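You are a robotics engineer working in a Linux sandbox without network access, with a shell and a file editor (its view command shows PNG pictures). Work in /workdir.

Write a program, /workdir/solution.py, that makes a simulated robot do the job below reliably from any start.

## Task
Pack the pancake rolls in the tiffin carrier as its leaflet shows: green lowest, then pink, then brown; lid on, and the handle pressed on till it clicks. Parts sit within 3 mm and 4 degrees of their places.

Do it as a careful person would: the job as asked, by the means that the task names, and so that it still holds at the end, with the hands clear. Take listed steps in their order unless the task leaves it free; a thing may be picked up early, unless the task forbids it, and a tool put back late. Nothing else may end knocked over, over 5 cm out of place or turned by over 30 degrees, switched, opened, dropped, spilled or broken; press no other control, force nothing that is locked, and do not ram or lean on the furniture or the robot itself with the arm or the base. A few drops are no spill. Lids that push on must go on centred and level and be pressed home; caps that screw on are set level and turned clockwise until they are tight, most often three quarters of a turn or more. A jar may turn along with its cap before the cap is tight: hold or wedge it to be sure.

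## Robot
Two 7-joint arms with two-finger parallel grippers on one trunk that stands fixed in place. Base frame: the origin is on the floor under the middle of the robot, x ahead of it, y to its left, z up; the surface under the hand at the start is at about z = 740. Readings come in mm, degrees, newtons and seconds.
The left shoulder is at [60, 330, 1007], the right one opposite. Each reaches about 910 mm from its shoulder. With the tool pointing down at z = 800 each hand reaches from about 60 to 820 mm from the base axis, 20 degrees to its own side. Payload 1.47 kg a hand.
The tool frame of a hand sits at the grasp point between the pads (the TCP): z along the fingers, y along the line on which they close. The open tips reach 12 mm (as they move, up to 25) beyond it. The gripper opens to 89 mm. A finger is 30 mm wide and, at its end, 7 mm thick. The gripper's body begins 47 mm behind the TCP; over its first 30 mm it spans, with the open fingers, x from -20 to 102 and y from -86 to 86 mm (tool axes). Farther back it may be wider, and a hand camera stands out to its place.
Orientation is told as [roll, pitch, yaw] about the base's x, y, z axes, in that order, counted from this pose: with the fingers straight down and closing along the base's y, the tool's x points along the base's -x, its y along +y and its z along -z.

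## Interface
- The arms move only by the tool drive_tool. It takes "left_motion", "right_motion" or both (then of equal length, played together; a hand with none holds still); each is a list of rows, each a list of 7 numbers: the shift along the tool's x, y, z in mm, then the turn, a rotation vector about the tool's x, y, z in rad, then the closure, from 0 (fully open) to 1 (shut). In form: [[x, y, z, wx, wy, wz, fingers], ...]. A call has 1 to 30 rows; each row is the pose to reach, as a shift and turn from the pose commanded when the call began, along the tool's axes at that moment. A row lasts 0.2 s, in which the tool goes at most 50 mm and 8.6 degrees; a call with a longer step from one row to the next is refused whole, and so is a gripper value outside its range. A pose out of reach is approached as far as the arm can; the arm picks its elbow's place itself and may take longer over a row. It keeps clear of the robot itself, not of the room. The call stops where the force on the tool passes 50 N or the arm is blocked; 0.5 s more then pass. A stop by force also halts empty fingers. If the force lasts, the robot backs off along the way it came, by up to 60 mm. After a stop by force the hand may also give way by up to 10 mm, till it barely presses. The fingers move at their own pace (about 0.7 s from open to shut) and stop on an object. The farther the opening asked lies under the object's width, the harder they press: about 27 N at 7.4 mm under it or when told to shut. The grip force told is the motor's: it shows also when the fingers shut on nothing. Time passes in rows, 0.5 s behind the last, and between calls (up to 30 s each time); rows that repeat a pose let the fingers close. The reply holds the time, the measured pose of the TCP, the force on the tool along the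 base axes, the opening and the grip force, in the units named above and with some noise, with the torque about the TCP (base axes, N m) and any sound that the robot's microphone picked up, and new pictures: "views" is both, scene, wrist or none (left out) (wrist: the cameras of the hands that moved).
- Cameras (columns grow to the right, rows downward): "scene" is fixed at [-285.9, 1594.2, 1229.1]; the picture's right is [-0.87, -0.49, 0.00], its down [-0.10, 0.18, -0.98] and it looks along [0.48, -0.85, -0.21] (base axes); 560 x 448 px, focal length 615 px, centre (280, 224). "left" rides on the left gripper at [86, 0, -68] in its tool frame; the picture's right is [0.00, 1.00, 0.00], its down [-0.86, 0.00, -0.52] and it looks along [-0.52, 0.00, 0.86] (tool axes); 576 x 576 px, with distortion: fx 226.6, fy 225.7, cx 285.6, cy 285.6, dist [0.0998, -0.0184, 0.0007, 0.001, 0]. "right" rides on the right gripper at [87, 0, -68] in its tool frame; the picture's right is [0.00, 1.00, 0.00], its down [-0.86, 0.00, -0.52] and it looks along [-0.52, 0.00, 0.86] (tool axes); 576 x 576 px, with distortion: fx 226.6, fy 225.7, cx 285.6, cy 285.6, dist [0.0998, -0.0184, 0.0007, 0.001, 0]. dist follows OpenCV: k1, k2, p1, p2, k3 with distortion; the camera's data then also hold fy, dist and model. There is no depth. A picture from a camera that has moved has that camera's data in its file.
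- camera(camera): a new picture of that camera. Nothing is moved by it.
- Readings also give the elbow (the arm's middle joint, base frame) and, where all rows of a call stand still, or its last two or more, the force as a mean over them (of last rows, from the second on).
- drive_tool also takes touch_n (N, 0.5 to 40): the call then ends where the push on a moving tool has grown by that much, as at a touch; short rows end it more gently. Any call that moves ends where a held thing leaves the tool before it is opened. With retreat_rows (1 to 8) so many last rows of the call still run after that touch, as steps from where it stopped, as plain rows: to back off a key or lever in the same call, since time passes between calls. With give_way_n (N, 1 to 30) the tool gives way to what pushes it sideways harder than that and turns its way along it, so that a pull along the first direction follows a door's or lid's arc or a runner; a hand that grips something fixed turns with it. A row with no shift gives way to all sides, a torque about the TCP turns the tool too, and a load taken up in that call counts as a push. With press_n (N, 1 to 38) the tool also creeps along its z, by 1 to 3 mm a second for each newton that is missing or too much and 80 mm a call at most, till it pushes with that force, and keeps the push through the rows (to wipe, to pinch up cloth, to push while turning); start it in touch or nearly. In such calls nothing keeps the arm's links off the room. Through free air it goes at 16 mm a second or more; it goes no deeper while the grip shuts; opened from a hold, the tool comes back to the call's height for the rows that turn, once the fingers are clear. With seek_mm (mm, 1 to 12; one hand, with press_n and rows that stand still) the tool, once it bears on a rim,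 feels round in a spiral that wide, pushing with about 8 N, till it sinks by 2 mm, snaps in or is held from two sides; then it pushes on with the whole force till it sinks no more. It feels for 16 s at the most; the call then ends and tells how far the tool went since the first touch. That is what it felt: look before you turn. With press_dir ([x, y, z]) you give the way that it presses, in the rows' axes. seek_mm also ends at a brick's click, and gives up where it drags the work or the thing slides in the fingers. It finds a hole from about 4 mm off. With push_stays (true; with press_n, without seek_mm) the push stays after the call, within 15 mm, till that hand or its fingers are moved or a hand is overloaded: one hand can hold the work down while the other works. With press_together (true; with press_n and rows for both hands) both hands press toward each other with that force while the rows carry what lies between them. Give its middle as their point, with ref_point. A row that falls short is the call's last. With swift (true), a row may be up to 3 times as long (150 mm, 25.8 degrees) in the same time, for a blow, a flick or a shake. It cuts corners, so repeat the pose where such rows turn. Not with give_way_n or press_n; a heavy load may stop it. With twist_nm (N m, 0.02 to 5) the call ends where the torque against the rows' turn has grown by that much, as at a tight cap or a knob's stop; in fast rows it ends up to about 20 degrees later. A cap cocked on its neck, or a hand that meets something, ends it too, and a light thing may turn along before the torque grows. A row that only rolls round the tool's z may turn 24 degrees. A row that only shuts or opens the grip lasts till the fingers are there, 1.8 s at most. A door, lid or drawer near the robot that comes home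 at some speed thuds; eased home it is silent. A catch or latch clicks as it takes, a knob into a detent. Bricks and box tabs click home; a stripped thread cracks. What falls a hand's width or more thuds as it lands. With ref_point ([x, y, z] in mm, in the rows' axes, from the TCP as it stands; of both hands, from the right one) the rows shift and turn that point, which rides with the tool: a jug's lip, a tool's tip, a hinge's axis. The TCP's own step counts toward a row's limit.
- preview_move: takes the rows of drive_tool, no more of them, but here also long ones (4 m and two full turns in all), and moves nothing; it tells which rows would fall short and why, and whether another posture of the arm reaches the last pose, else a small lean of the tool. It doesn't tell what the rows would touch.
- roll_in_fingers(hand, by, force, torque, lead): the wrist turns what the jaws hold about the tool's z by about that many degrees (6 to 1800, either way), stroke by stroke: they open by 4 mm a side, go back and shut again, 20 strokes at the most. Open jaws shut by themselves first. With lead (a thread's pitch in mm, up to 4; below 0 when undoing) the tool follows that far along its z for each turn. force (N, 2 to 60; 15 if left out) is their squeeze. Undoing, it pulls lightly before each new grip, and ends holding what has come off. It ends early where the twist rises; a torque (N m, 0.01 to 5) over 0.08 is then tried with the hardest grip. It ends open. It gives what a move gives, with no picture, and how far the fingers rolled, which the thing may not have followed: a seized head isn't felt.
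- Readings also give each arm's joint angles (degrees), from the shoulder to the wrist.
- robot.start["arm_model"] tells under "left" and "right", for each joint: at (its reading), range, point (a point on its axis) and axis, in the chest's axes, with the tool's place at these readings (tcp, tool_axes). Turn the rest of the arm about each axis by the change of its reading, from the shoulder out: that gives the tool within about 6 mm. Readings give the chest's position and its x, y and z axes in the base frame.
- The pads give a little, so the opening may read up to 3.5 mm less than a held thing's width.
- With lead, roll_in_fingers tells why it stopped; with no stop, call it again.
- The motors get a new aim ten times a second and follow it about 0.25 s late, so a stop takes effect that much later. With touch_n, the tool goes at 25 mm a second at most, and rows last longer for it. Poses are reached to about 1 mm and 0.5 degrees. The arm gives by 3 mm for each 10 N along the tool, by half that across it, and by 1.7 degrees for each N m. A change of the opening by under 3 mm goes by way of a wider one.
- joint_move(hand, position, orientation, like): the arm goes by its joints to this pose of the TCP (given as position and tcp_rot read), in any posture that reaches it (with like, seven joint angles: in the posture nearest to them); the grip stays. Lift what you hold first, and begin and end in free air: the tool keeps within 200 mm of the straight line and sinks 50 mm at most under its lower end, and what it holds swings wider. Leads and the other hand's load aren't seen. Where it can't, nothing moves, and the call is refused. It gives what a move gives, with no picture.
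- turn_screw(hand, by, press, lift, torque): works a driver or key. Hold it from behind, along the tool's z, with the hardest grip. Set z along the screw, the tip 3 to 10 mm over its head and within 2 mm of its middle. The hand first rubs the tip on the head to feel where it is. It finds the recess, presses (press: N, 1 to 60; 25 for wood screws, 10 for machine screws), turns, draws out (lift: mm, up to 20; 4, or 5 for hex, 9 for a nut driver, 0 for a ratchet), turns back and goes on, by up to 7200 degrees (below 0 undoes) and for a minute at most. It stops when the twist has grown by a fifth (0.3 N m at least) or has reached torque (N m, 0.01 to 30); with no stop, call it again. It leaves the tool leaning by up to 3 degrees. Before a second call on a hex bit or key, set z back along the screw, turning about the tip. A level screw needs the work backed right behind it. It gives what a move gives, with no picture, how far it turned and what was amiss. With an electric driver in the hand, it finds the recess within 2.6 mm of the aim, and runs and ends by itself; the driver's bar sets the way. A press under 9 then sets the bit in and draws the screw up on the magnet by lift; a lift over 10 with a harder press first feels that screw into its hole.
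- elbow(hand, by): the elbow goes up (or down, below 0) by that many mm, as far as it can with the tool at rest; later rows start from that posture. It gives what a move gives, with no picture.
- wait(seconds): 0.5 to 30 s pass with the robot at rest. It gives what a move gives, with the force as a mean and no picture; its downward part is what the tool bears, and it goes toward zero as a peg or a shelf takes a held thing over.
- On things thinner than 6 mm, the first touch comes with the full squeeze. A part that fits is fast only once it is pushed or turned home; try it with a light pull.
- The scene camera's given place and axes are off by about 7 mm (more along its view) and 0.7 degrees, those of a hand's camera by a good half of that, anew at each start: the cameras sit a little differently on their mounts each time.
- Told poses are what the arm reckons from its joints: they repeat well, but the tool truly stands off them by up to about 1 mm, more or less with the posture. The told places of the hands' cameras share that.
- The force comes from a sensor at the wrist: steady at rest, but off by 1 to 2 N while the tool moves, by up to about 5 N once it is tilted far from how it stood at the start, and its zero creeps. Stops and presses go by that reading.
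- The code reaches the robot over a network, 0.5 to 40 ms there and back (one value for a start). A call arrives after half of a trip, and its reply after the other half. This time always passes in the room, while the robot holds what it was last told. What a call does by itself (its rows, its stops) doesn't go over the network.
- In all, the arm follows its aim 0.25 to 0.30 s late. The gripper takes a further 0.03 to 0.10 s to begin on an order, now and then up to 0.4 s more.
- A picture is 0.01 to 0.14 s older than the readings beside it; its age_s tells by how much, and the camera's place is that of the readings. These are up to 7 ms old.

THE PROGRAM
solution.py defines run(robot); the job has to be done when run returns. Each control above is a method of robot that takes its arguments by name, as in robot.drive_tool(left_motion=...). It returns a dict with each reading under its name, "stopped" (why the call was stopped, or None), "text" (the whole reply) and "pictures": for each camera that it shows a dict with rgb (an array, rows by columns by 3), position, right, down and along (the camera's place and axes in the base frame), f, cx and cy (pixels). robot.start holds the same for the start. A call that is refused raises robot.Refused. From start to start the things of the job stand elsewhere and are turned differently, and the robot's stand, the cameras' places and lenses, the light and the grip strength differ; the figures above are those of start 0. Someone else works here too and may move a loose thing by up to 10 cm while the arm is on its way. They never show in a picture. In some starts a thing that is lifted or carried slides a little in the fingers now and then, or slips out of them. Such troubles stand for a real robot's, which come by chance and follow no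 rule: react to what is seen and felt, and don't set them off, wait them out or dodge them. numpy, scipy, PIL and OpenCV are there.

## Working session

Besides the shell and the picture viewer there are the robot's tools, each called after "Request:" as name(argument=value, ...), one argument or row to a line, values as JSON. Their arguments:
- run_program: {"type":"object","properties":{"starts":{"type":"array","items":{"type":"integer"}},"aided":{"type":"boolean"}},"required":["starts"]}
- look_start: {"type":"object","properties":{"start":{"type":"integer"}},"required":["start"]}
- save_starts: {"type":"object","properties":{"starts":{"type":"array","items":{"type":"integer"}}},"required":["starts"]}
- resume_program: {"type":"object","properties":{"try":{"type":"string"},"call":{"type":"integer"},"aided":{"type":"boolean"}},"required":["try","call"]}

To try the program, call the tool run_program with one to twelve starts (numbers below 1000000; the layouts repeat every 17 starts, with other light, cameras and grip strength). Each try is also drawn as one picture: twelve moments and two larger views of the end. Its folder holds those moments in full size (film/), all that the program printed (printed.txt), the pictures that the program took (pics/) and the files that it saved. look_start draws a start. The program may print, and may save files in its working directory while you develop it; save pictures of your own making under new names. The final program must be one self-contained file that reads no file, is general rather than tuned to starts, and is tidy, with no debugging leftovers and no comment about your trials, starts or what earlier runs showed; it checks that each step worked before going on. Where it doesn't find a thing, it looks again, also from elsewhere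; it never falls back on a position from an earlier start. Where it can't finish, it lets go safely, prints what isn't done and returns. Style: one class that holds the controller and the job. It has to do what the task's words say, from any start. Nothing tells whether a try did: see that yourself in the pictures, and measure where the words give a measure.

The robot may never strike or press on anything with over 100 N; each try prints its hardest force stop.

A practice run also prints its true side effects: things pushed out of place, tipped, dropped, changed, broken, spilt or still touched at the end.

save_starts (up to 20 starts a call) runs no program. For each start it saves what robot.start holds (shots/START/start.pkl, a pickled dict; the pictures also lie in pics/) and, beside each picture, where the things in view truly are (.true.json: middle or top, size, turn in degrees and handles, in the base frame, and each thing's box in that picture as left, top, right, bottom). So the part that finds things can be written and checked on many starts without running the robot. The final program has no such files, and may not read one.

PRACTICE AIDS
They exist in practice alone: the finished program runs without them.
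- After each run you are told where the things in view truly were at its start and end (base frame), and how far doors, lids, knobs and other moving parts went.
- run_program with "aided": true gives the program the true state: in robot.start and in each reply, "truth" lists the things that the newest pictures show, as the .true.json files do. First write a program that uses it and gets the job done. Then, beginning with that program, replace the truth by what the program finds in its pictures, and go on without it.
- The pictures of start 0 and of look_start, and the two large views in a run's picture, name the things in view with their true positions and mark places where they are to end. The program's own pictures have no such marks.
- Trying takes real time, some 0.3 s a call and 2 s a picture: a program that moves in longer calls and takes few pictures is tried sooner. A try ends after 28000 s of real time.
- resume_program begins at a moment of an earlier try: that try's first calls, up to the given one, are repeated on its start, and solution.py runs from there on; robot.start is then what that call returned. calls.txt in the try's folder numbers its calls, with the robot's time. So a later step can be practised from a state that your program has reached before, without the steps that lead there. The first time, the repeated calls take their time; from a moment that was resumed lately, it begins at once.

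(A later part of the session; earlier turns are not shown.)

View /workdir/pics/a.png

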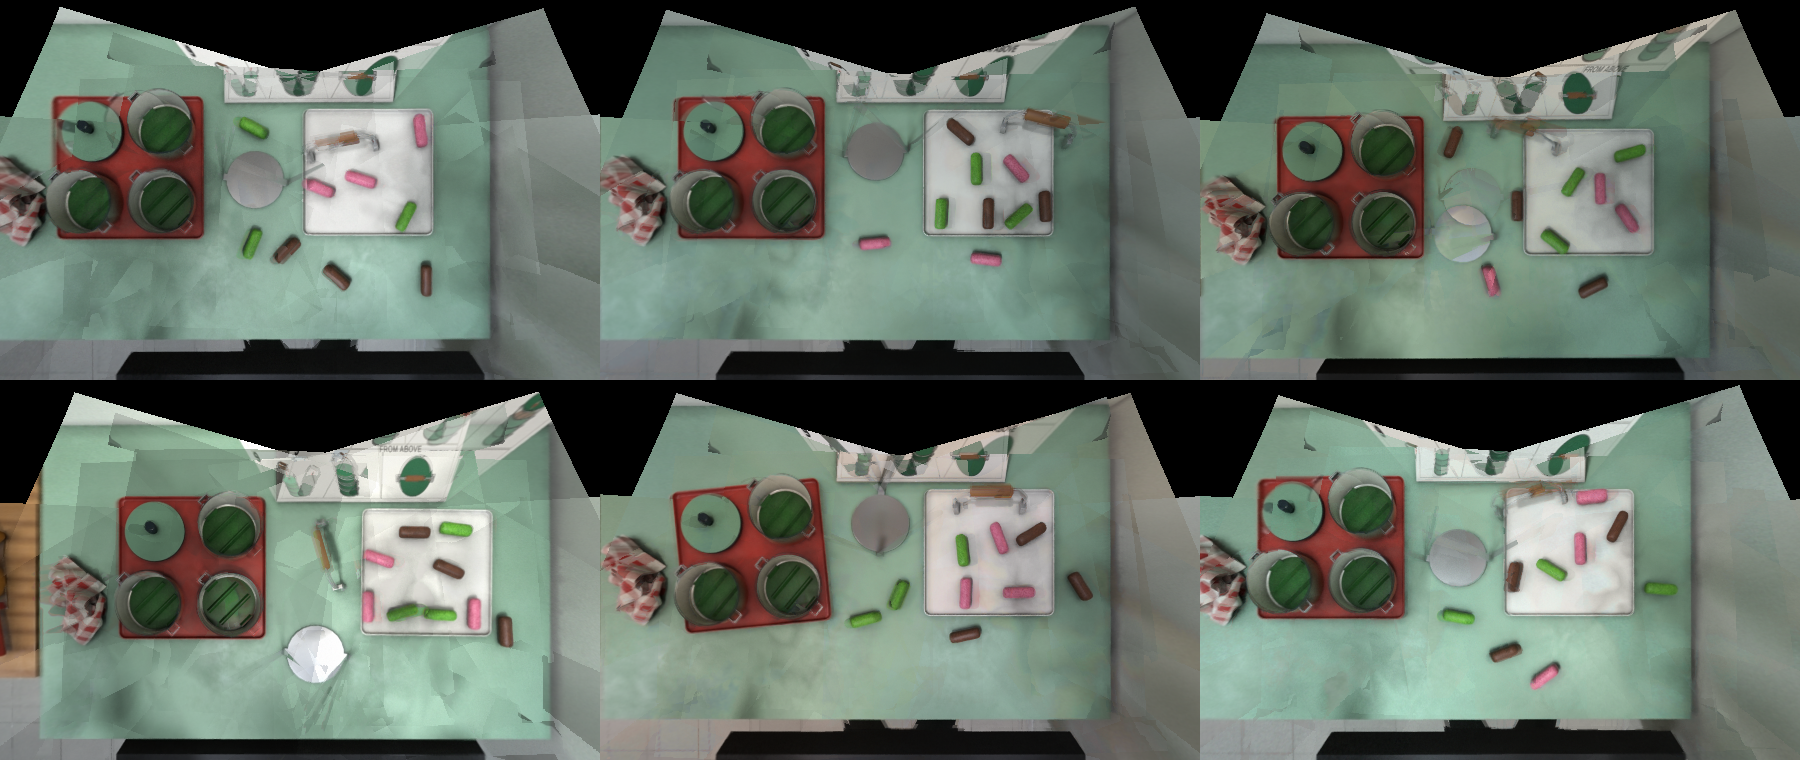

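```bash
cd /workdir && ls && cat src/10_head.py src/30_core.py src/40_look.py
```

```text
ba.py
base.py
collect.py
exp.py
geo.py
gm.py
he0_left.npy
he0_right.npy
lab.py
meas.py
mont.py
pics
runs
shots
solution.py
src
start0
survey.py
"""Packs pancake rolls into a tiffin carrier with two arms and their hand cameras.

The leaflet's order is kept: tin, three green rolls, tin, three pink, tin, three brown, lid, handle.
Lengths are in mm, angles in degrees, and poses are 4 x 4 matrices in the base frame.
"""
import itertools
from functools import lru_cache
from types import SimpleNamespace

import cv2
import numpy as np
from numpy.linalg import inv, norm
from scipy.optimize import least_squares
from scipy.spatial.transform import Rotation

# The robot.
SIDE = {"left": 1, "right": -1}
SHOULDER = {hand: np.array([60.0, 330.0 * side, 1007.0]) for hand, side in SIDE.items()}
FINGERS_DOWN = np.diag([-1.0, 1.0, -1.0])
FULL_OPENING = 89.0
CAMERA_IN_TOOL = np.array([86.0, 0.0, -68.0])
UP = np.array([0.0, 0.0, 1.0])

# The parts. A part's x axis is its long one. Its origin is under its middle, but a roll's is in its middle.
TABLE_Z = 740.0
TRAY_FLOOR = 4.0
BASE_HEIGHT = 5.0
POST_RADIUS = 80.8
POST_HEIGHT = 180.0
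TIN_HEIGHT = 45.0
TIN_FLOOR = 4.0
RIM_RADIUS = 70.2
RIM_HEIGHT = 43.7
BED_PITCH = 42.0
ROLL_SIZE = np.array([75.0, 27.0, 24.0])
LID_RADIUS = 73.5
LID_PLUG = 7.0
GRIP_HEIGHT = 58.5
SOCKET_DEPTH = 18.0
LEAFLET_LEAN = 24.0
TRAY_SIZE = {"white tray": (310.0, 320.0), "red tray": (350.0, 360.0)}
LAYERS = ("green", "pink", "brown")


def pose_of(position=(0, 0, 0), rotation=None, yaw=0.0):
    pose = np.eye(4)
    pose[:3, :3] = Rotation.from_euler("z", yaw, degrees=True).as_matrix() if rotation is None else rotation
    pose[:3, 3] = position
    return pose


def nudge(vector):
    """The pose made of a shift and a rotation vector."""
    return pose_of(vector[:3], Rotation.from_rotvec(vector[3:], degrees=True).as_matrix())


def shifted(pose, offset):
    return pose_of(pose[:3, 3] + offset, pose[:3, :3])


def apply(pose, points):
    return np.asarray(points, float) @ pose[:3, :3].T + pose[:3, 3]


def unit(vectors):
    return vectors / np.maximum(norm(vectors, axis=-1, keepdims=True), 1e-9)


def wrap(angle, period=360.0):
    return (angle + period / 2) % period - period / 2


def bearing(vector):
    return np.degrees(np.arctan2(vector[1], vector[0]))


def yaw_of(pose):
    return bearing(pose[:, 0])


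def tilt_of(pose):
    return np.degrees(np.arccos(np.clip(pose[2, 2], -1, 1)))


def gap(first, second):
    """Distance and angle between two poses."""
    turn = Rotation.from_matrix(first[:3, :3].T @ second[:3, :3])
    return norm(first[:3, 3] - second[:3, 3]), np.degrees(turn.magnitude())


def attitude(azimuth, lean=0.0, tilt=0.0):
    """Tool axes with the camera toward the azimuth, the hand leant to the left of it and tilted away from it."""
    return Rotation.from_euler("ZXY", [azimuth + 180, lean, tilt], degrees=True).as_matrix() @ FINGERS_DOWN


def ring(radius, z, count=72):
    angles = np.linspace(0, 2 * np.pi, count, endpoint=False)
    return np.c_[radius * np.cos(angles), radius * np.sin(angles), np.full(count, z)]


def block(xs, ys, zs):
    return np.array(list(itertools.product(xs, ys, zs)), float)


def fingertip(opening):
    """How far the fingertips reach beyond the TCP."""
    return np.sqrt(55.0 ** 2 - (opening / 2 - 9) ** 2) - 29.8


@lru_cache(maxsize=None)
def hand_shape(opening):
    """Points on each convex piece of a hand, in the tool frame. A piece joins two sections (x, x, y, y, z)."""
    y, tip = opening / 2, fingertip(opening)
    finger = [((-13, 13, y, y + 6.5, tip), (-15.5, 15.5, y, y + 7, tip - 3), 5),
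              ((-15.5, 15.5, y, y + 7, tip - 3), (-15.5, 15.5, y, y + 7, tip - 40), 7),
              ((-9, 9, y + 7, y + 13.5, tip - 11), (-9, 9, y + 7, y + 13.5, tip - 45), 7),
              ((-15, 15, y + 3, y + 17.5, tip - 42), (-15, 15, 13, 28, -70), 9),
              ((-6, 6, y + 10, y + 18, tip - 49), (-6, 6, y + 20, y + 51, tip - 69), 9),
              ((-6, 6, y + 20, y + 51, tip - 69), (-6, 6, 40, 55, -80), 13)]
    body = [((-24, 28, -52, 52, -52), (-37, 37, -48, 48, -150), 14),
            ((-58, -35, -17, 17, -82), (-58, -35, -17, 17, -120), 14),
            ((72, 104, -14, 14, -66), (72, 108, -14, 14, -100), 14),
            ((70, 82, -6, 6, -88), (35, 45, -6, 6, -127), 14),
            ((-40, 40, -50, 50, -150), (-48, 48, -48, 48, -295), 18)]

    def surface(first, last, step):
        first, last = np.array(first, float), np.array(last, float)
        extent = np.maximum(first[[1, 3]] - first[[0, 2]], last[[1, 3]] - last[[0, 2]])
        grid = block(*(np.linspace(0, 1, int(size / step) + 2) for size in (*extent, abs(last - first).max())))
        u, v, w = grid[((grid == 0) | (grid == 1)).any(axis=1)].T
        x0, x1, y0, y1, z = (first + np.outer(w, last - first)).T
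        return np.c_[x0 + u * (x1 - x0), y0 + v * (y1 - y0), z]

    fingers = [surface(*piece) * [1, side, 1] for piece in finger for side in (1, -1)]
    return SimpleNamespace(fingers=fingers, points=np.vstack(fingers + [surface(*piece) for piece in body]))


def project(view, points):
    """Pixels of base-frame points. Those outside the lens's field land off the picture."""
    local = (np.asarray(points, float) - view.camera[:3, 3]) @ view.camera[:3, :3]
    flat = local[..., :2] / np.maximum(local[..., 2:], 1e-6)
    flat = flat / np.maximum(norm(flat, axis=-1, keepdims=True) / 2.0, 1.0)
    x, y = flat[..., 0], flat[..., 1]
    k1, k2, p1, p2, k3 = view.distortion
    r2 = x * x + y * y
    radial = 1 + r2 * (k1 + r2 * (k2 + r2 * k3))
    bent = np.stack([x * radial + 2 * p1 * x * y + p2 * (r2 + 2 * x * x),
                     y * radial + 2 * p2 * x * y + p1 * (r2 + 2 * y * y)], axis=-1)
    return bent * view.lens[[0, 1], [0, 1]] + view.lens[:2, 2]


def sight_lines(view, pixels):
    """Directions of pixels in the camera's own axes."""
    pixels = np.asarray(pixels, float).reshape(-1, 1, 2)
    flat = cv2.undistortPointsIter(pixels, view.lens, view.distortion, None, None, (3, 30, 1e-4)).reshape(-1, 2)
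    return unit(np.c_[flat, np.ones(len(flat))])


def on_level(view, pixels, z):
    """The points at height z that the pixels show."""
    lines, eye = sight_lines(view, pixels) @ view.camera[:3, :3].T, view.camera[:3, 3]
    return eye + lines * (z - eye[2]) / np.minimum(lines[:, 2:], -0.02)


def sample(image, pixels):
    """Image values at pixels, and zero outside of it."""
    grid = np.asarray(pixels, np.float32).reshape(len(pixels), -1, 2)
    return cv2.remap(image, grid, None, cv2.INTER_LINEAR).reshape(pixels.shape[:-1] + image.shape[2:])


def blur(image, sigma):
    return cv2.GaussianBlur(image, (0, 0), sigma)


class TiffinPacker:
    """The controller of both arms and the packing job. A step that cannot be done raises RuntimeError."""

    def __init__(self, robot):
        self.robot = robot
        self.state = robot.start
        self.opening = {hand: FULL_OPENING for hand in SIDE}
        self.mount = {hand: np.eye(4) for hand in SIDE}
        self.table_colour = {}
        self.things = []
        self.hand = "left"
        self.load = None
        self.in_hand = np.eye(4)
        self.sounds = []

    # ---------------------------------------------------------------- moving

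    @property
    def tool(self):
        """The measured pose of the working hand."""
        turn = Rotation.from_euler("xyz", self.state[f"{self.hand}_tcp_rot"], degrees=True)
        return pose_of(self.state[f"{self.hand}_position"], turn.as_matrix() @ FINGERS_DOWN)

    def drive(self, poses, **options):
        """Plays one row for each pose, and tells why the call stopped, if it did."""
        back, closure = inv(self.tool), 1 - self.opening[self.hand] / FULL_OPENING
        steps = [back @ pose for pose in poses]
        rows = [np.r_[step[:3, 3], Rotation.from_matrix(step[:3, :3]).as_rotvec(), closure].tolist() for step in steps]
        self.state = self.robot.drive_tool(**{f"{self.hand}_motion": rows}, **options)
        self.sounds += [line for line in self.state["text"].splitlines() if line.startswith("heard")]
        if self.load:
            self.load.pose = self.tool @ self.in_hand
        return self.state["stopped"]

    def coordinates(self, pose):
        """Position and attitude angles, with the azimuth counted so that the wrist never crosses its end stop."""
        azimuth, lean, tilt = Rotation.from_matrix(pose[:3, :3] @ FINGERS_DOWN).as_euler("ZXY", degrees=True)
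        ahead = bearing(pose[:3, 3] - SHOULDER[self.hand])
        return np.r_[pose[:3, 3], ahead + wrap(azimuth - 180 - ahead), lean, tilt]

    def between(self, waypoints, step):
        """Poses along straight legs, a row apart."""
        poses = []
        for start, end in zip(waypoints, waypoints[1:]):
            start, end = self.coordinates(start), self.coordinates(end)
            change = abs(end - start)
            count = int(max(norm(change[:3]) / step, (change[3] + norm(change[4:])) / 7.5)) + 1
            poses += [pose_of(at[:3], attitude(*at[3:])) for at in np.linspace(start, end, count + 1)[1:]]
        return poses

    def move(self, *waypoints, step=35.0, **options):
        """Goes straight through the waypoints, and tells why it stopped short, if it did."""
        poses = self.between([self.tool, *waypoints], step) + [waypoints[-1]]
        for first in range(0, len(poses), 30):
            stopped = self.drive(poses[first:first + 30], **options)
            if stopped:
                return stopped
        return None

    def set_opening(self, opening):
        """Moves the fingers alone, and gives the opening that they reach."""
        self.opening[self.hand] = opening
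        self.drive([self.tool] * 2)
        return self.state[f"{self.hand}_grip_width"]

    # ---------------------------------------------------------------- looking

    def look(self):
        """A picture from the working hand, with a mask of the pixels that the hand leaves free."""
        picture = self.robot.camera(camera=self.hand)["pictures"][self.hand]
        axes = np.array([picture["right"], picture["down"], picture["along"]], float).T
        told = pose_of(picture["position"], Rotation.from_matrix(axes).as_matrix())
        lens = np.array([[picture["f"], 0, picture["cx"]], [0, picture.get("fy", picture["f"]), picture["cy"]],
                         [0, 0, 1]])
        view = SimpleNamespace(hand=self.hand, rgb=np.asarray(picture["rgb"], np.float32), told=told, lens=lens,
                               distortion=np.array(picture.get("dist", np.zeros(5)), float), tool=self.tool,
                               opening=round(self.state[f"{self.hand}_grip_width"]))
        self.place_camera(view)
        return view

    def place_camera(self, view):
        view.camera = view.told @ self.mount[view.hand]
        hidden = np.zeros(view.rgb.shape[:2], np.uint8)
        for piece in hand_shape(view.opening).fingers:
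            cv2.fillConvexPoly(hidden, cv2.convexHull(project(view, apply(view.tool, piece)).astype(np.int32)), 1)
        hidden[int(project(view, apply(view.tool, [28, 0, -48]))[1]):] = 1
        view.free = 1 - cv2.dilate(hidden, np.ones((9, 9), np.uint8)).astype(np.float32)

    def calibrate(self):
        """Turns the hand about its camera to learn how that sits on its mount. Gives the pictures taken."""
        side, views = SIDE[self.hand], []
        for x, y, azimuth, lean, tilt in ((540, 220, -100, 0, 22), (580, 220, -30, 0, 3), (560, 200, 0, 0, 28),
                                          (585, 180, 0, 22, 22), (535, 180, 80, 0, 25), (530, 215, 10, -20, 20)):
            axes = attitude(azimuth * side, lean * side, tilt)
            self.move(pose_of([x, y * side, TABLE_Z + 345] - axes @ CAMERA_IN_TOOL, axes))
            views.append(self.look())
        lines, seen = self.track_corners(views[2], views)

        def misses(mount):
            cameras = np.array([view.told @ nudge(mount) for view in views])
            eyes, along = cameras[:, :3, 3], np.einsum("vij,vpj->vpi", cameras[:, :3, :3], lines)
            across = (np.eye(3) - along[..., None] * along[..., None, :]) * seen[..., None, None]
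            points = np.linalg.solve(across.sum(0), np.einsum("vpij,vj->pi", across, eyes)[..., None])[..., 0]
            errors = (unit(points - eyes[:, None]) - along)[seen] * views[0].lens[0, 0]
            return np.r_[errors.ravel(), mount / [40, 40, 40, 4, 4, 4]]

        mount = np.zeros(6)
        for scale in (1.0, 0.2):
            mount = least_squares(misses, mount, loss="cauchy", f_scale=scale).x
        self.mount[self.hand] = nudge(mount)
        for view in views:
            self.place_camera(view)
        return views

    @staticmethod
    def track_corners(first, views):
        """Sight lines of the first view's corners in all views, and where they were really found."""
        def texture(rgb):
            grey = np.log(blur(rgb.mean(axis=2), 0.8) + 15)
            return np.clip(128 + 220 * (grey - blur(grey, 5)), 0, 255).astype(np.uint8)

        def inner(free):
            return cv2.erode((free > 0.99).astype(np.uint8), np.ones((31, 31), np.uint8), borderValue=0)

        level, shape, template = TABLE_Z + 20, first.free.shape, texture(first.rgb)
        corners = cv2.goodFeaturesToTrack(template, 250, 0.02, 8, mask=inner(first.free), blockSize=7)
        if corners is None:
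            raise RuntimeError("a hand camera shows nothing")
        ground = on_level(first, np.indices(shape)[::-1].transpose(1, 2, 0), level).reshape(*shape, 3)
        lines, seen = [], []
        for view in views:
            pixels = project(view, ground)
            warped = texture(sample(view.rgb, pixels))
            there, found, _ = cv2.calcOpticalFlowPyrLK(template, warped, corners, None, winSize=(15, 15), maxLevel=2)
            back, _, _ = cv2.calcOpticalFlowPyrLK(warped, template, there, None, winSize=(15, 15), maxLevel=2)
            seen.append((found[:, 0] > 0) & (norm(back - corners, axis=2)[:, 0] < 0.3)
                        & (sample(inner(sample(view.free, pixels)), there[:, 0]) > 0))
            lines.append(sight_lines(view, project(view, on_level(first, there, level))))
        keep = np.sum(seen, axis=0) >= 4
        return np.array(lines)[:, keep], np.array(seen)[:, keep]
```

```bash
cd /workdir && cat collect.py lab.py mont.py && ls runs && ls runs/007*
```

```text
import pickle
def run(robot):
    s=TiffinPacker(robot); V=[]
    for s.hand in ('right','left'):
        s.move(pose_of([400,260*SIDE[s.hand],1040],attitude(-90*SIDE[s.hand])),pose_of([340,330*SIDE[s.hand],1030],attitude(0)))
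    for s.hand in ('left','right'):
        V+=s.calibrate(); m=s.mount[s.hand]
        print(s.hand,m[:3,3].round(2),Rotation.from_matrix(m[:3,:3]).as_rotvec(degrees=True).round(2),s.state[s.hand+'_joint angles'])
        s.move(pose_of([340,330*SIDE[s.hand],1030],attitude(0)))
    for v in V: v.rgb=v.rgb.astype(np.uint8); v.free=v.free.astype(np.uint8)
    pickle.dump(V,open('survey.pkl','wb'))
import glob,pickle,json,sys
from mont import mont,load
exec(''.join(open(f).read() for f in sorted(glob.glob('/workdir/src/*.py'))))
np.set_printoptions(precision=2,suppress=True,linewidth=170)
def truth(s):
    T={}
    for c in ['scene','left','right']:
        for t in json.load(open(f'/workdir/shots/{s%17}/pics/000_{c}.true.json'))['things']: T[(t['name'],tuple(t['centre']))]=t
    return list(T.values())
def surveys():
    for f in sorted(glob.glob('/workdir/runs/*/survey.pkl')):
        V=pickle.load(open(f,'rb'))
        for v in V: v.rgb=v.rgb.astype(np.float32); v.free=v.free.astype(np.float32)
        yield int(f.split('start')[1].split('/')[0]),V
def startviews(s):
    d=pickle.load(open(f'/workdir/shots/{s}/start.pkl','rb')); out=[]
    p=TiffinPacker(SimpleNamespace(start=d,camera=lambda camera:d))
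    for p.hand in SIDE: out.append(p.look())
    return out
import sys,pickle,numpy as np,cv2
from PIL import Image
def load(f):
    return pickle.load(open(f,'rb'))['pic']['rgb'] if f.endswith('pkl') else np.array(Image.open(f).convert('RGB'))
def mont(ims,out,cols=2):
    h=max(i.shape[0] for i in ims);w=max(i.shape[1] for i in ims)
    M=np.zeros((h*((len(ims)+cols-1)//cols),w*cols,3),np.uint8)
    for k,i in enumerate(ims):
        if i.ndim==2: i=np.dstack([i]*3)
        M[h*(k//cols):h*(k//cols)+i.shape[0],w*(k%cols):w*(k%cols)+i.shape[1]]=i
    Image.fromarray(M).save(out)
if __name__=='__main__': mont([load(f) for f in sys.argv[3:]],sys.argv[1],int(sys.argv[2]))
002_start1
003_start0
004_start0
005_start0
006_start0
007_start0
008_start0
009_start1
009_start10
009_start11
009_start13
009_start16
009_start7
ba.pkl
bb.pkl
calls.txt
film
film.png
h1.pkl
h2.pkl
h3.pkl
h4.pkl
l1.pkl
l2.pkl
l3.pkl
l4.pkl
pics
printed.txt
solution.py
t2a.pkl
t2b.pkl
t2c.pkl
t2d.pkl
t3a.pkl
t3b.pkl
t3c.pkl
t3d.pkl
```

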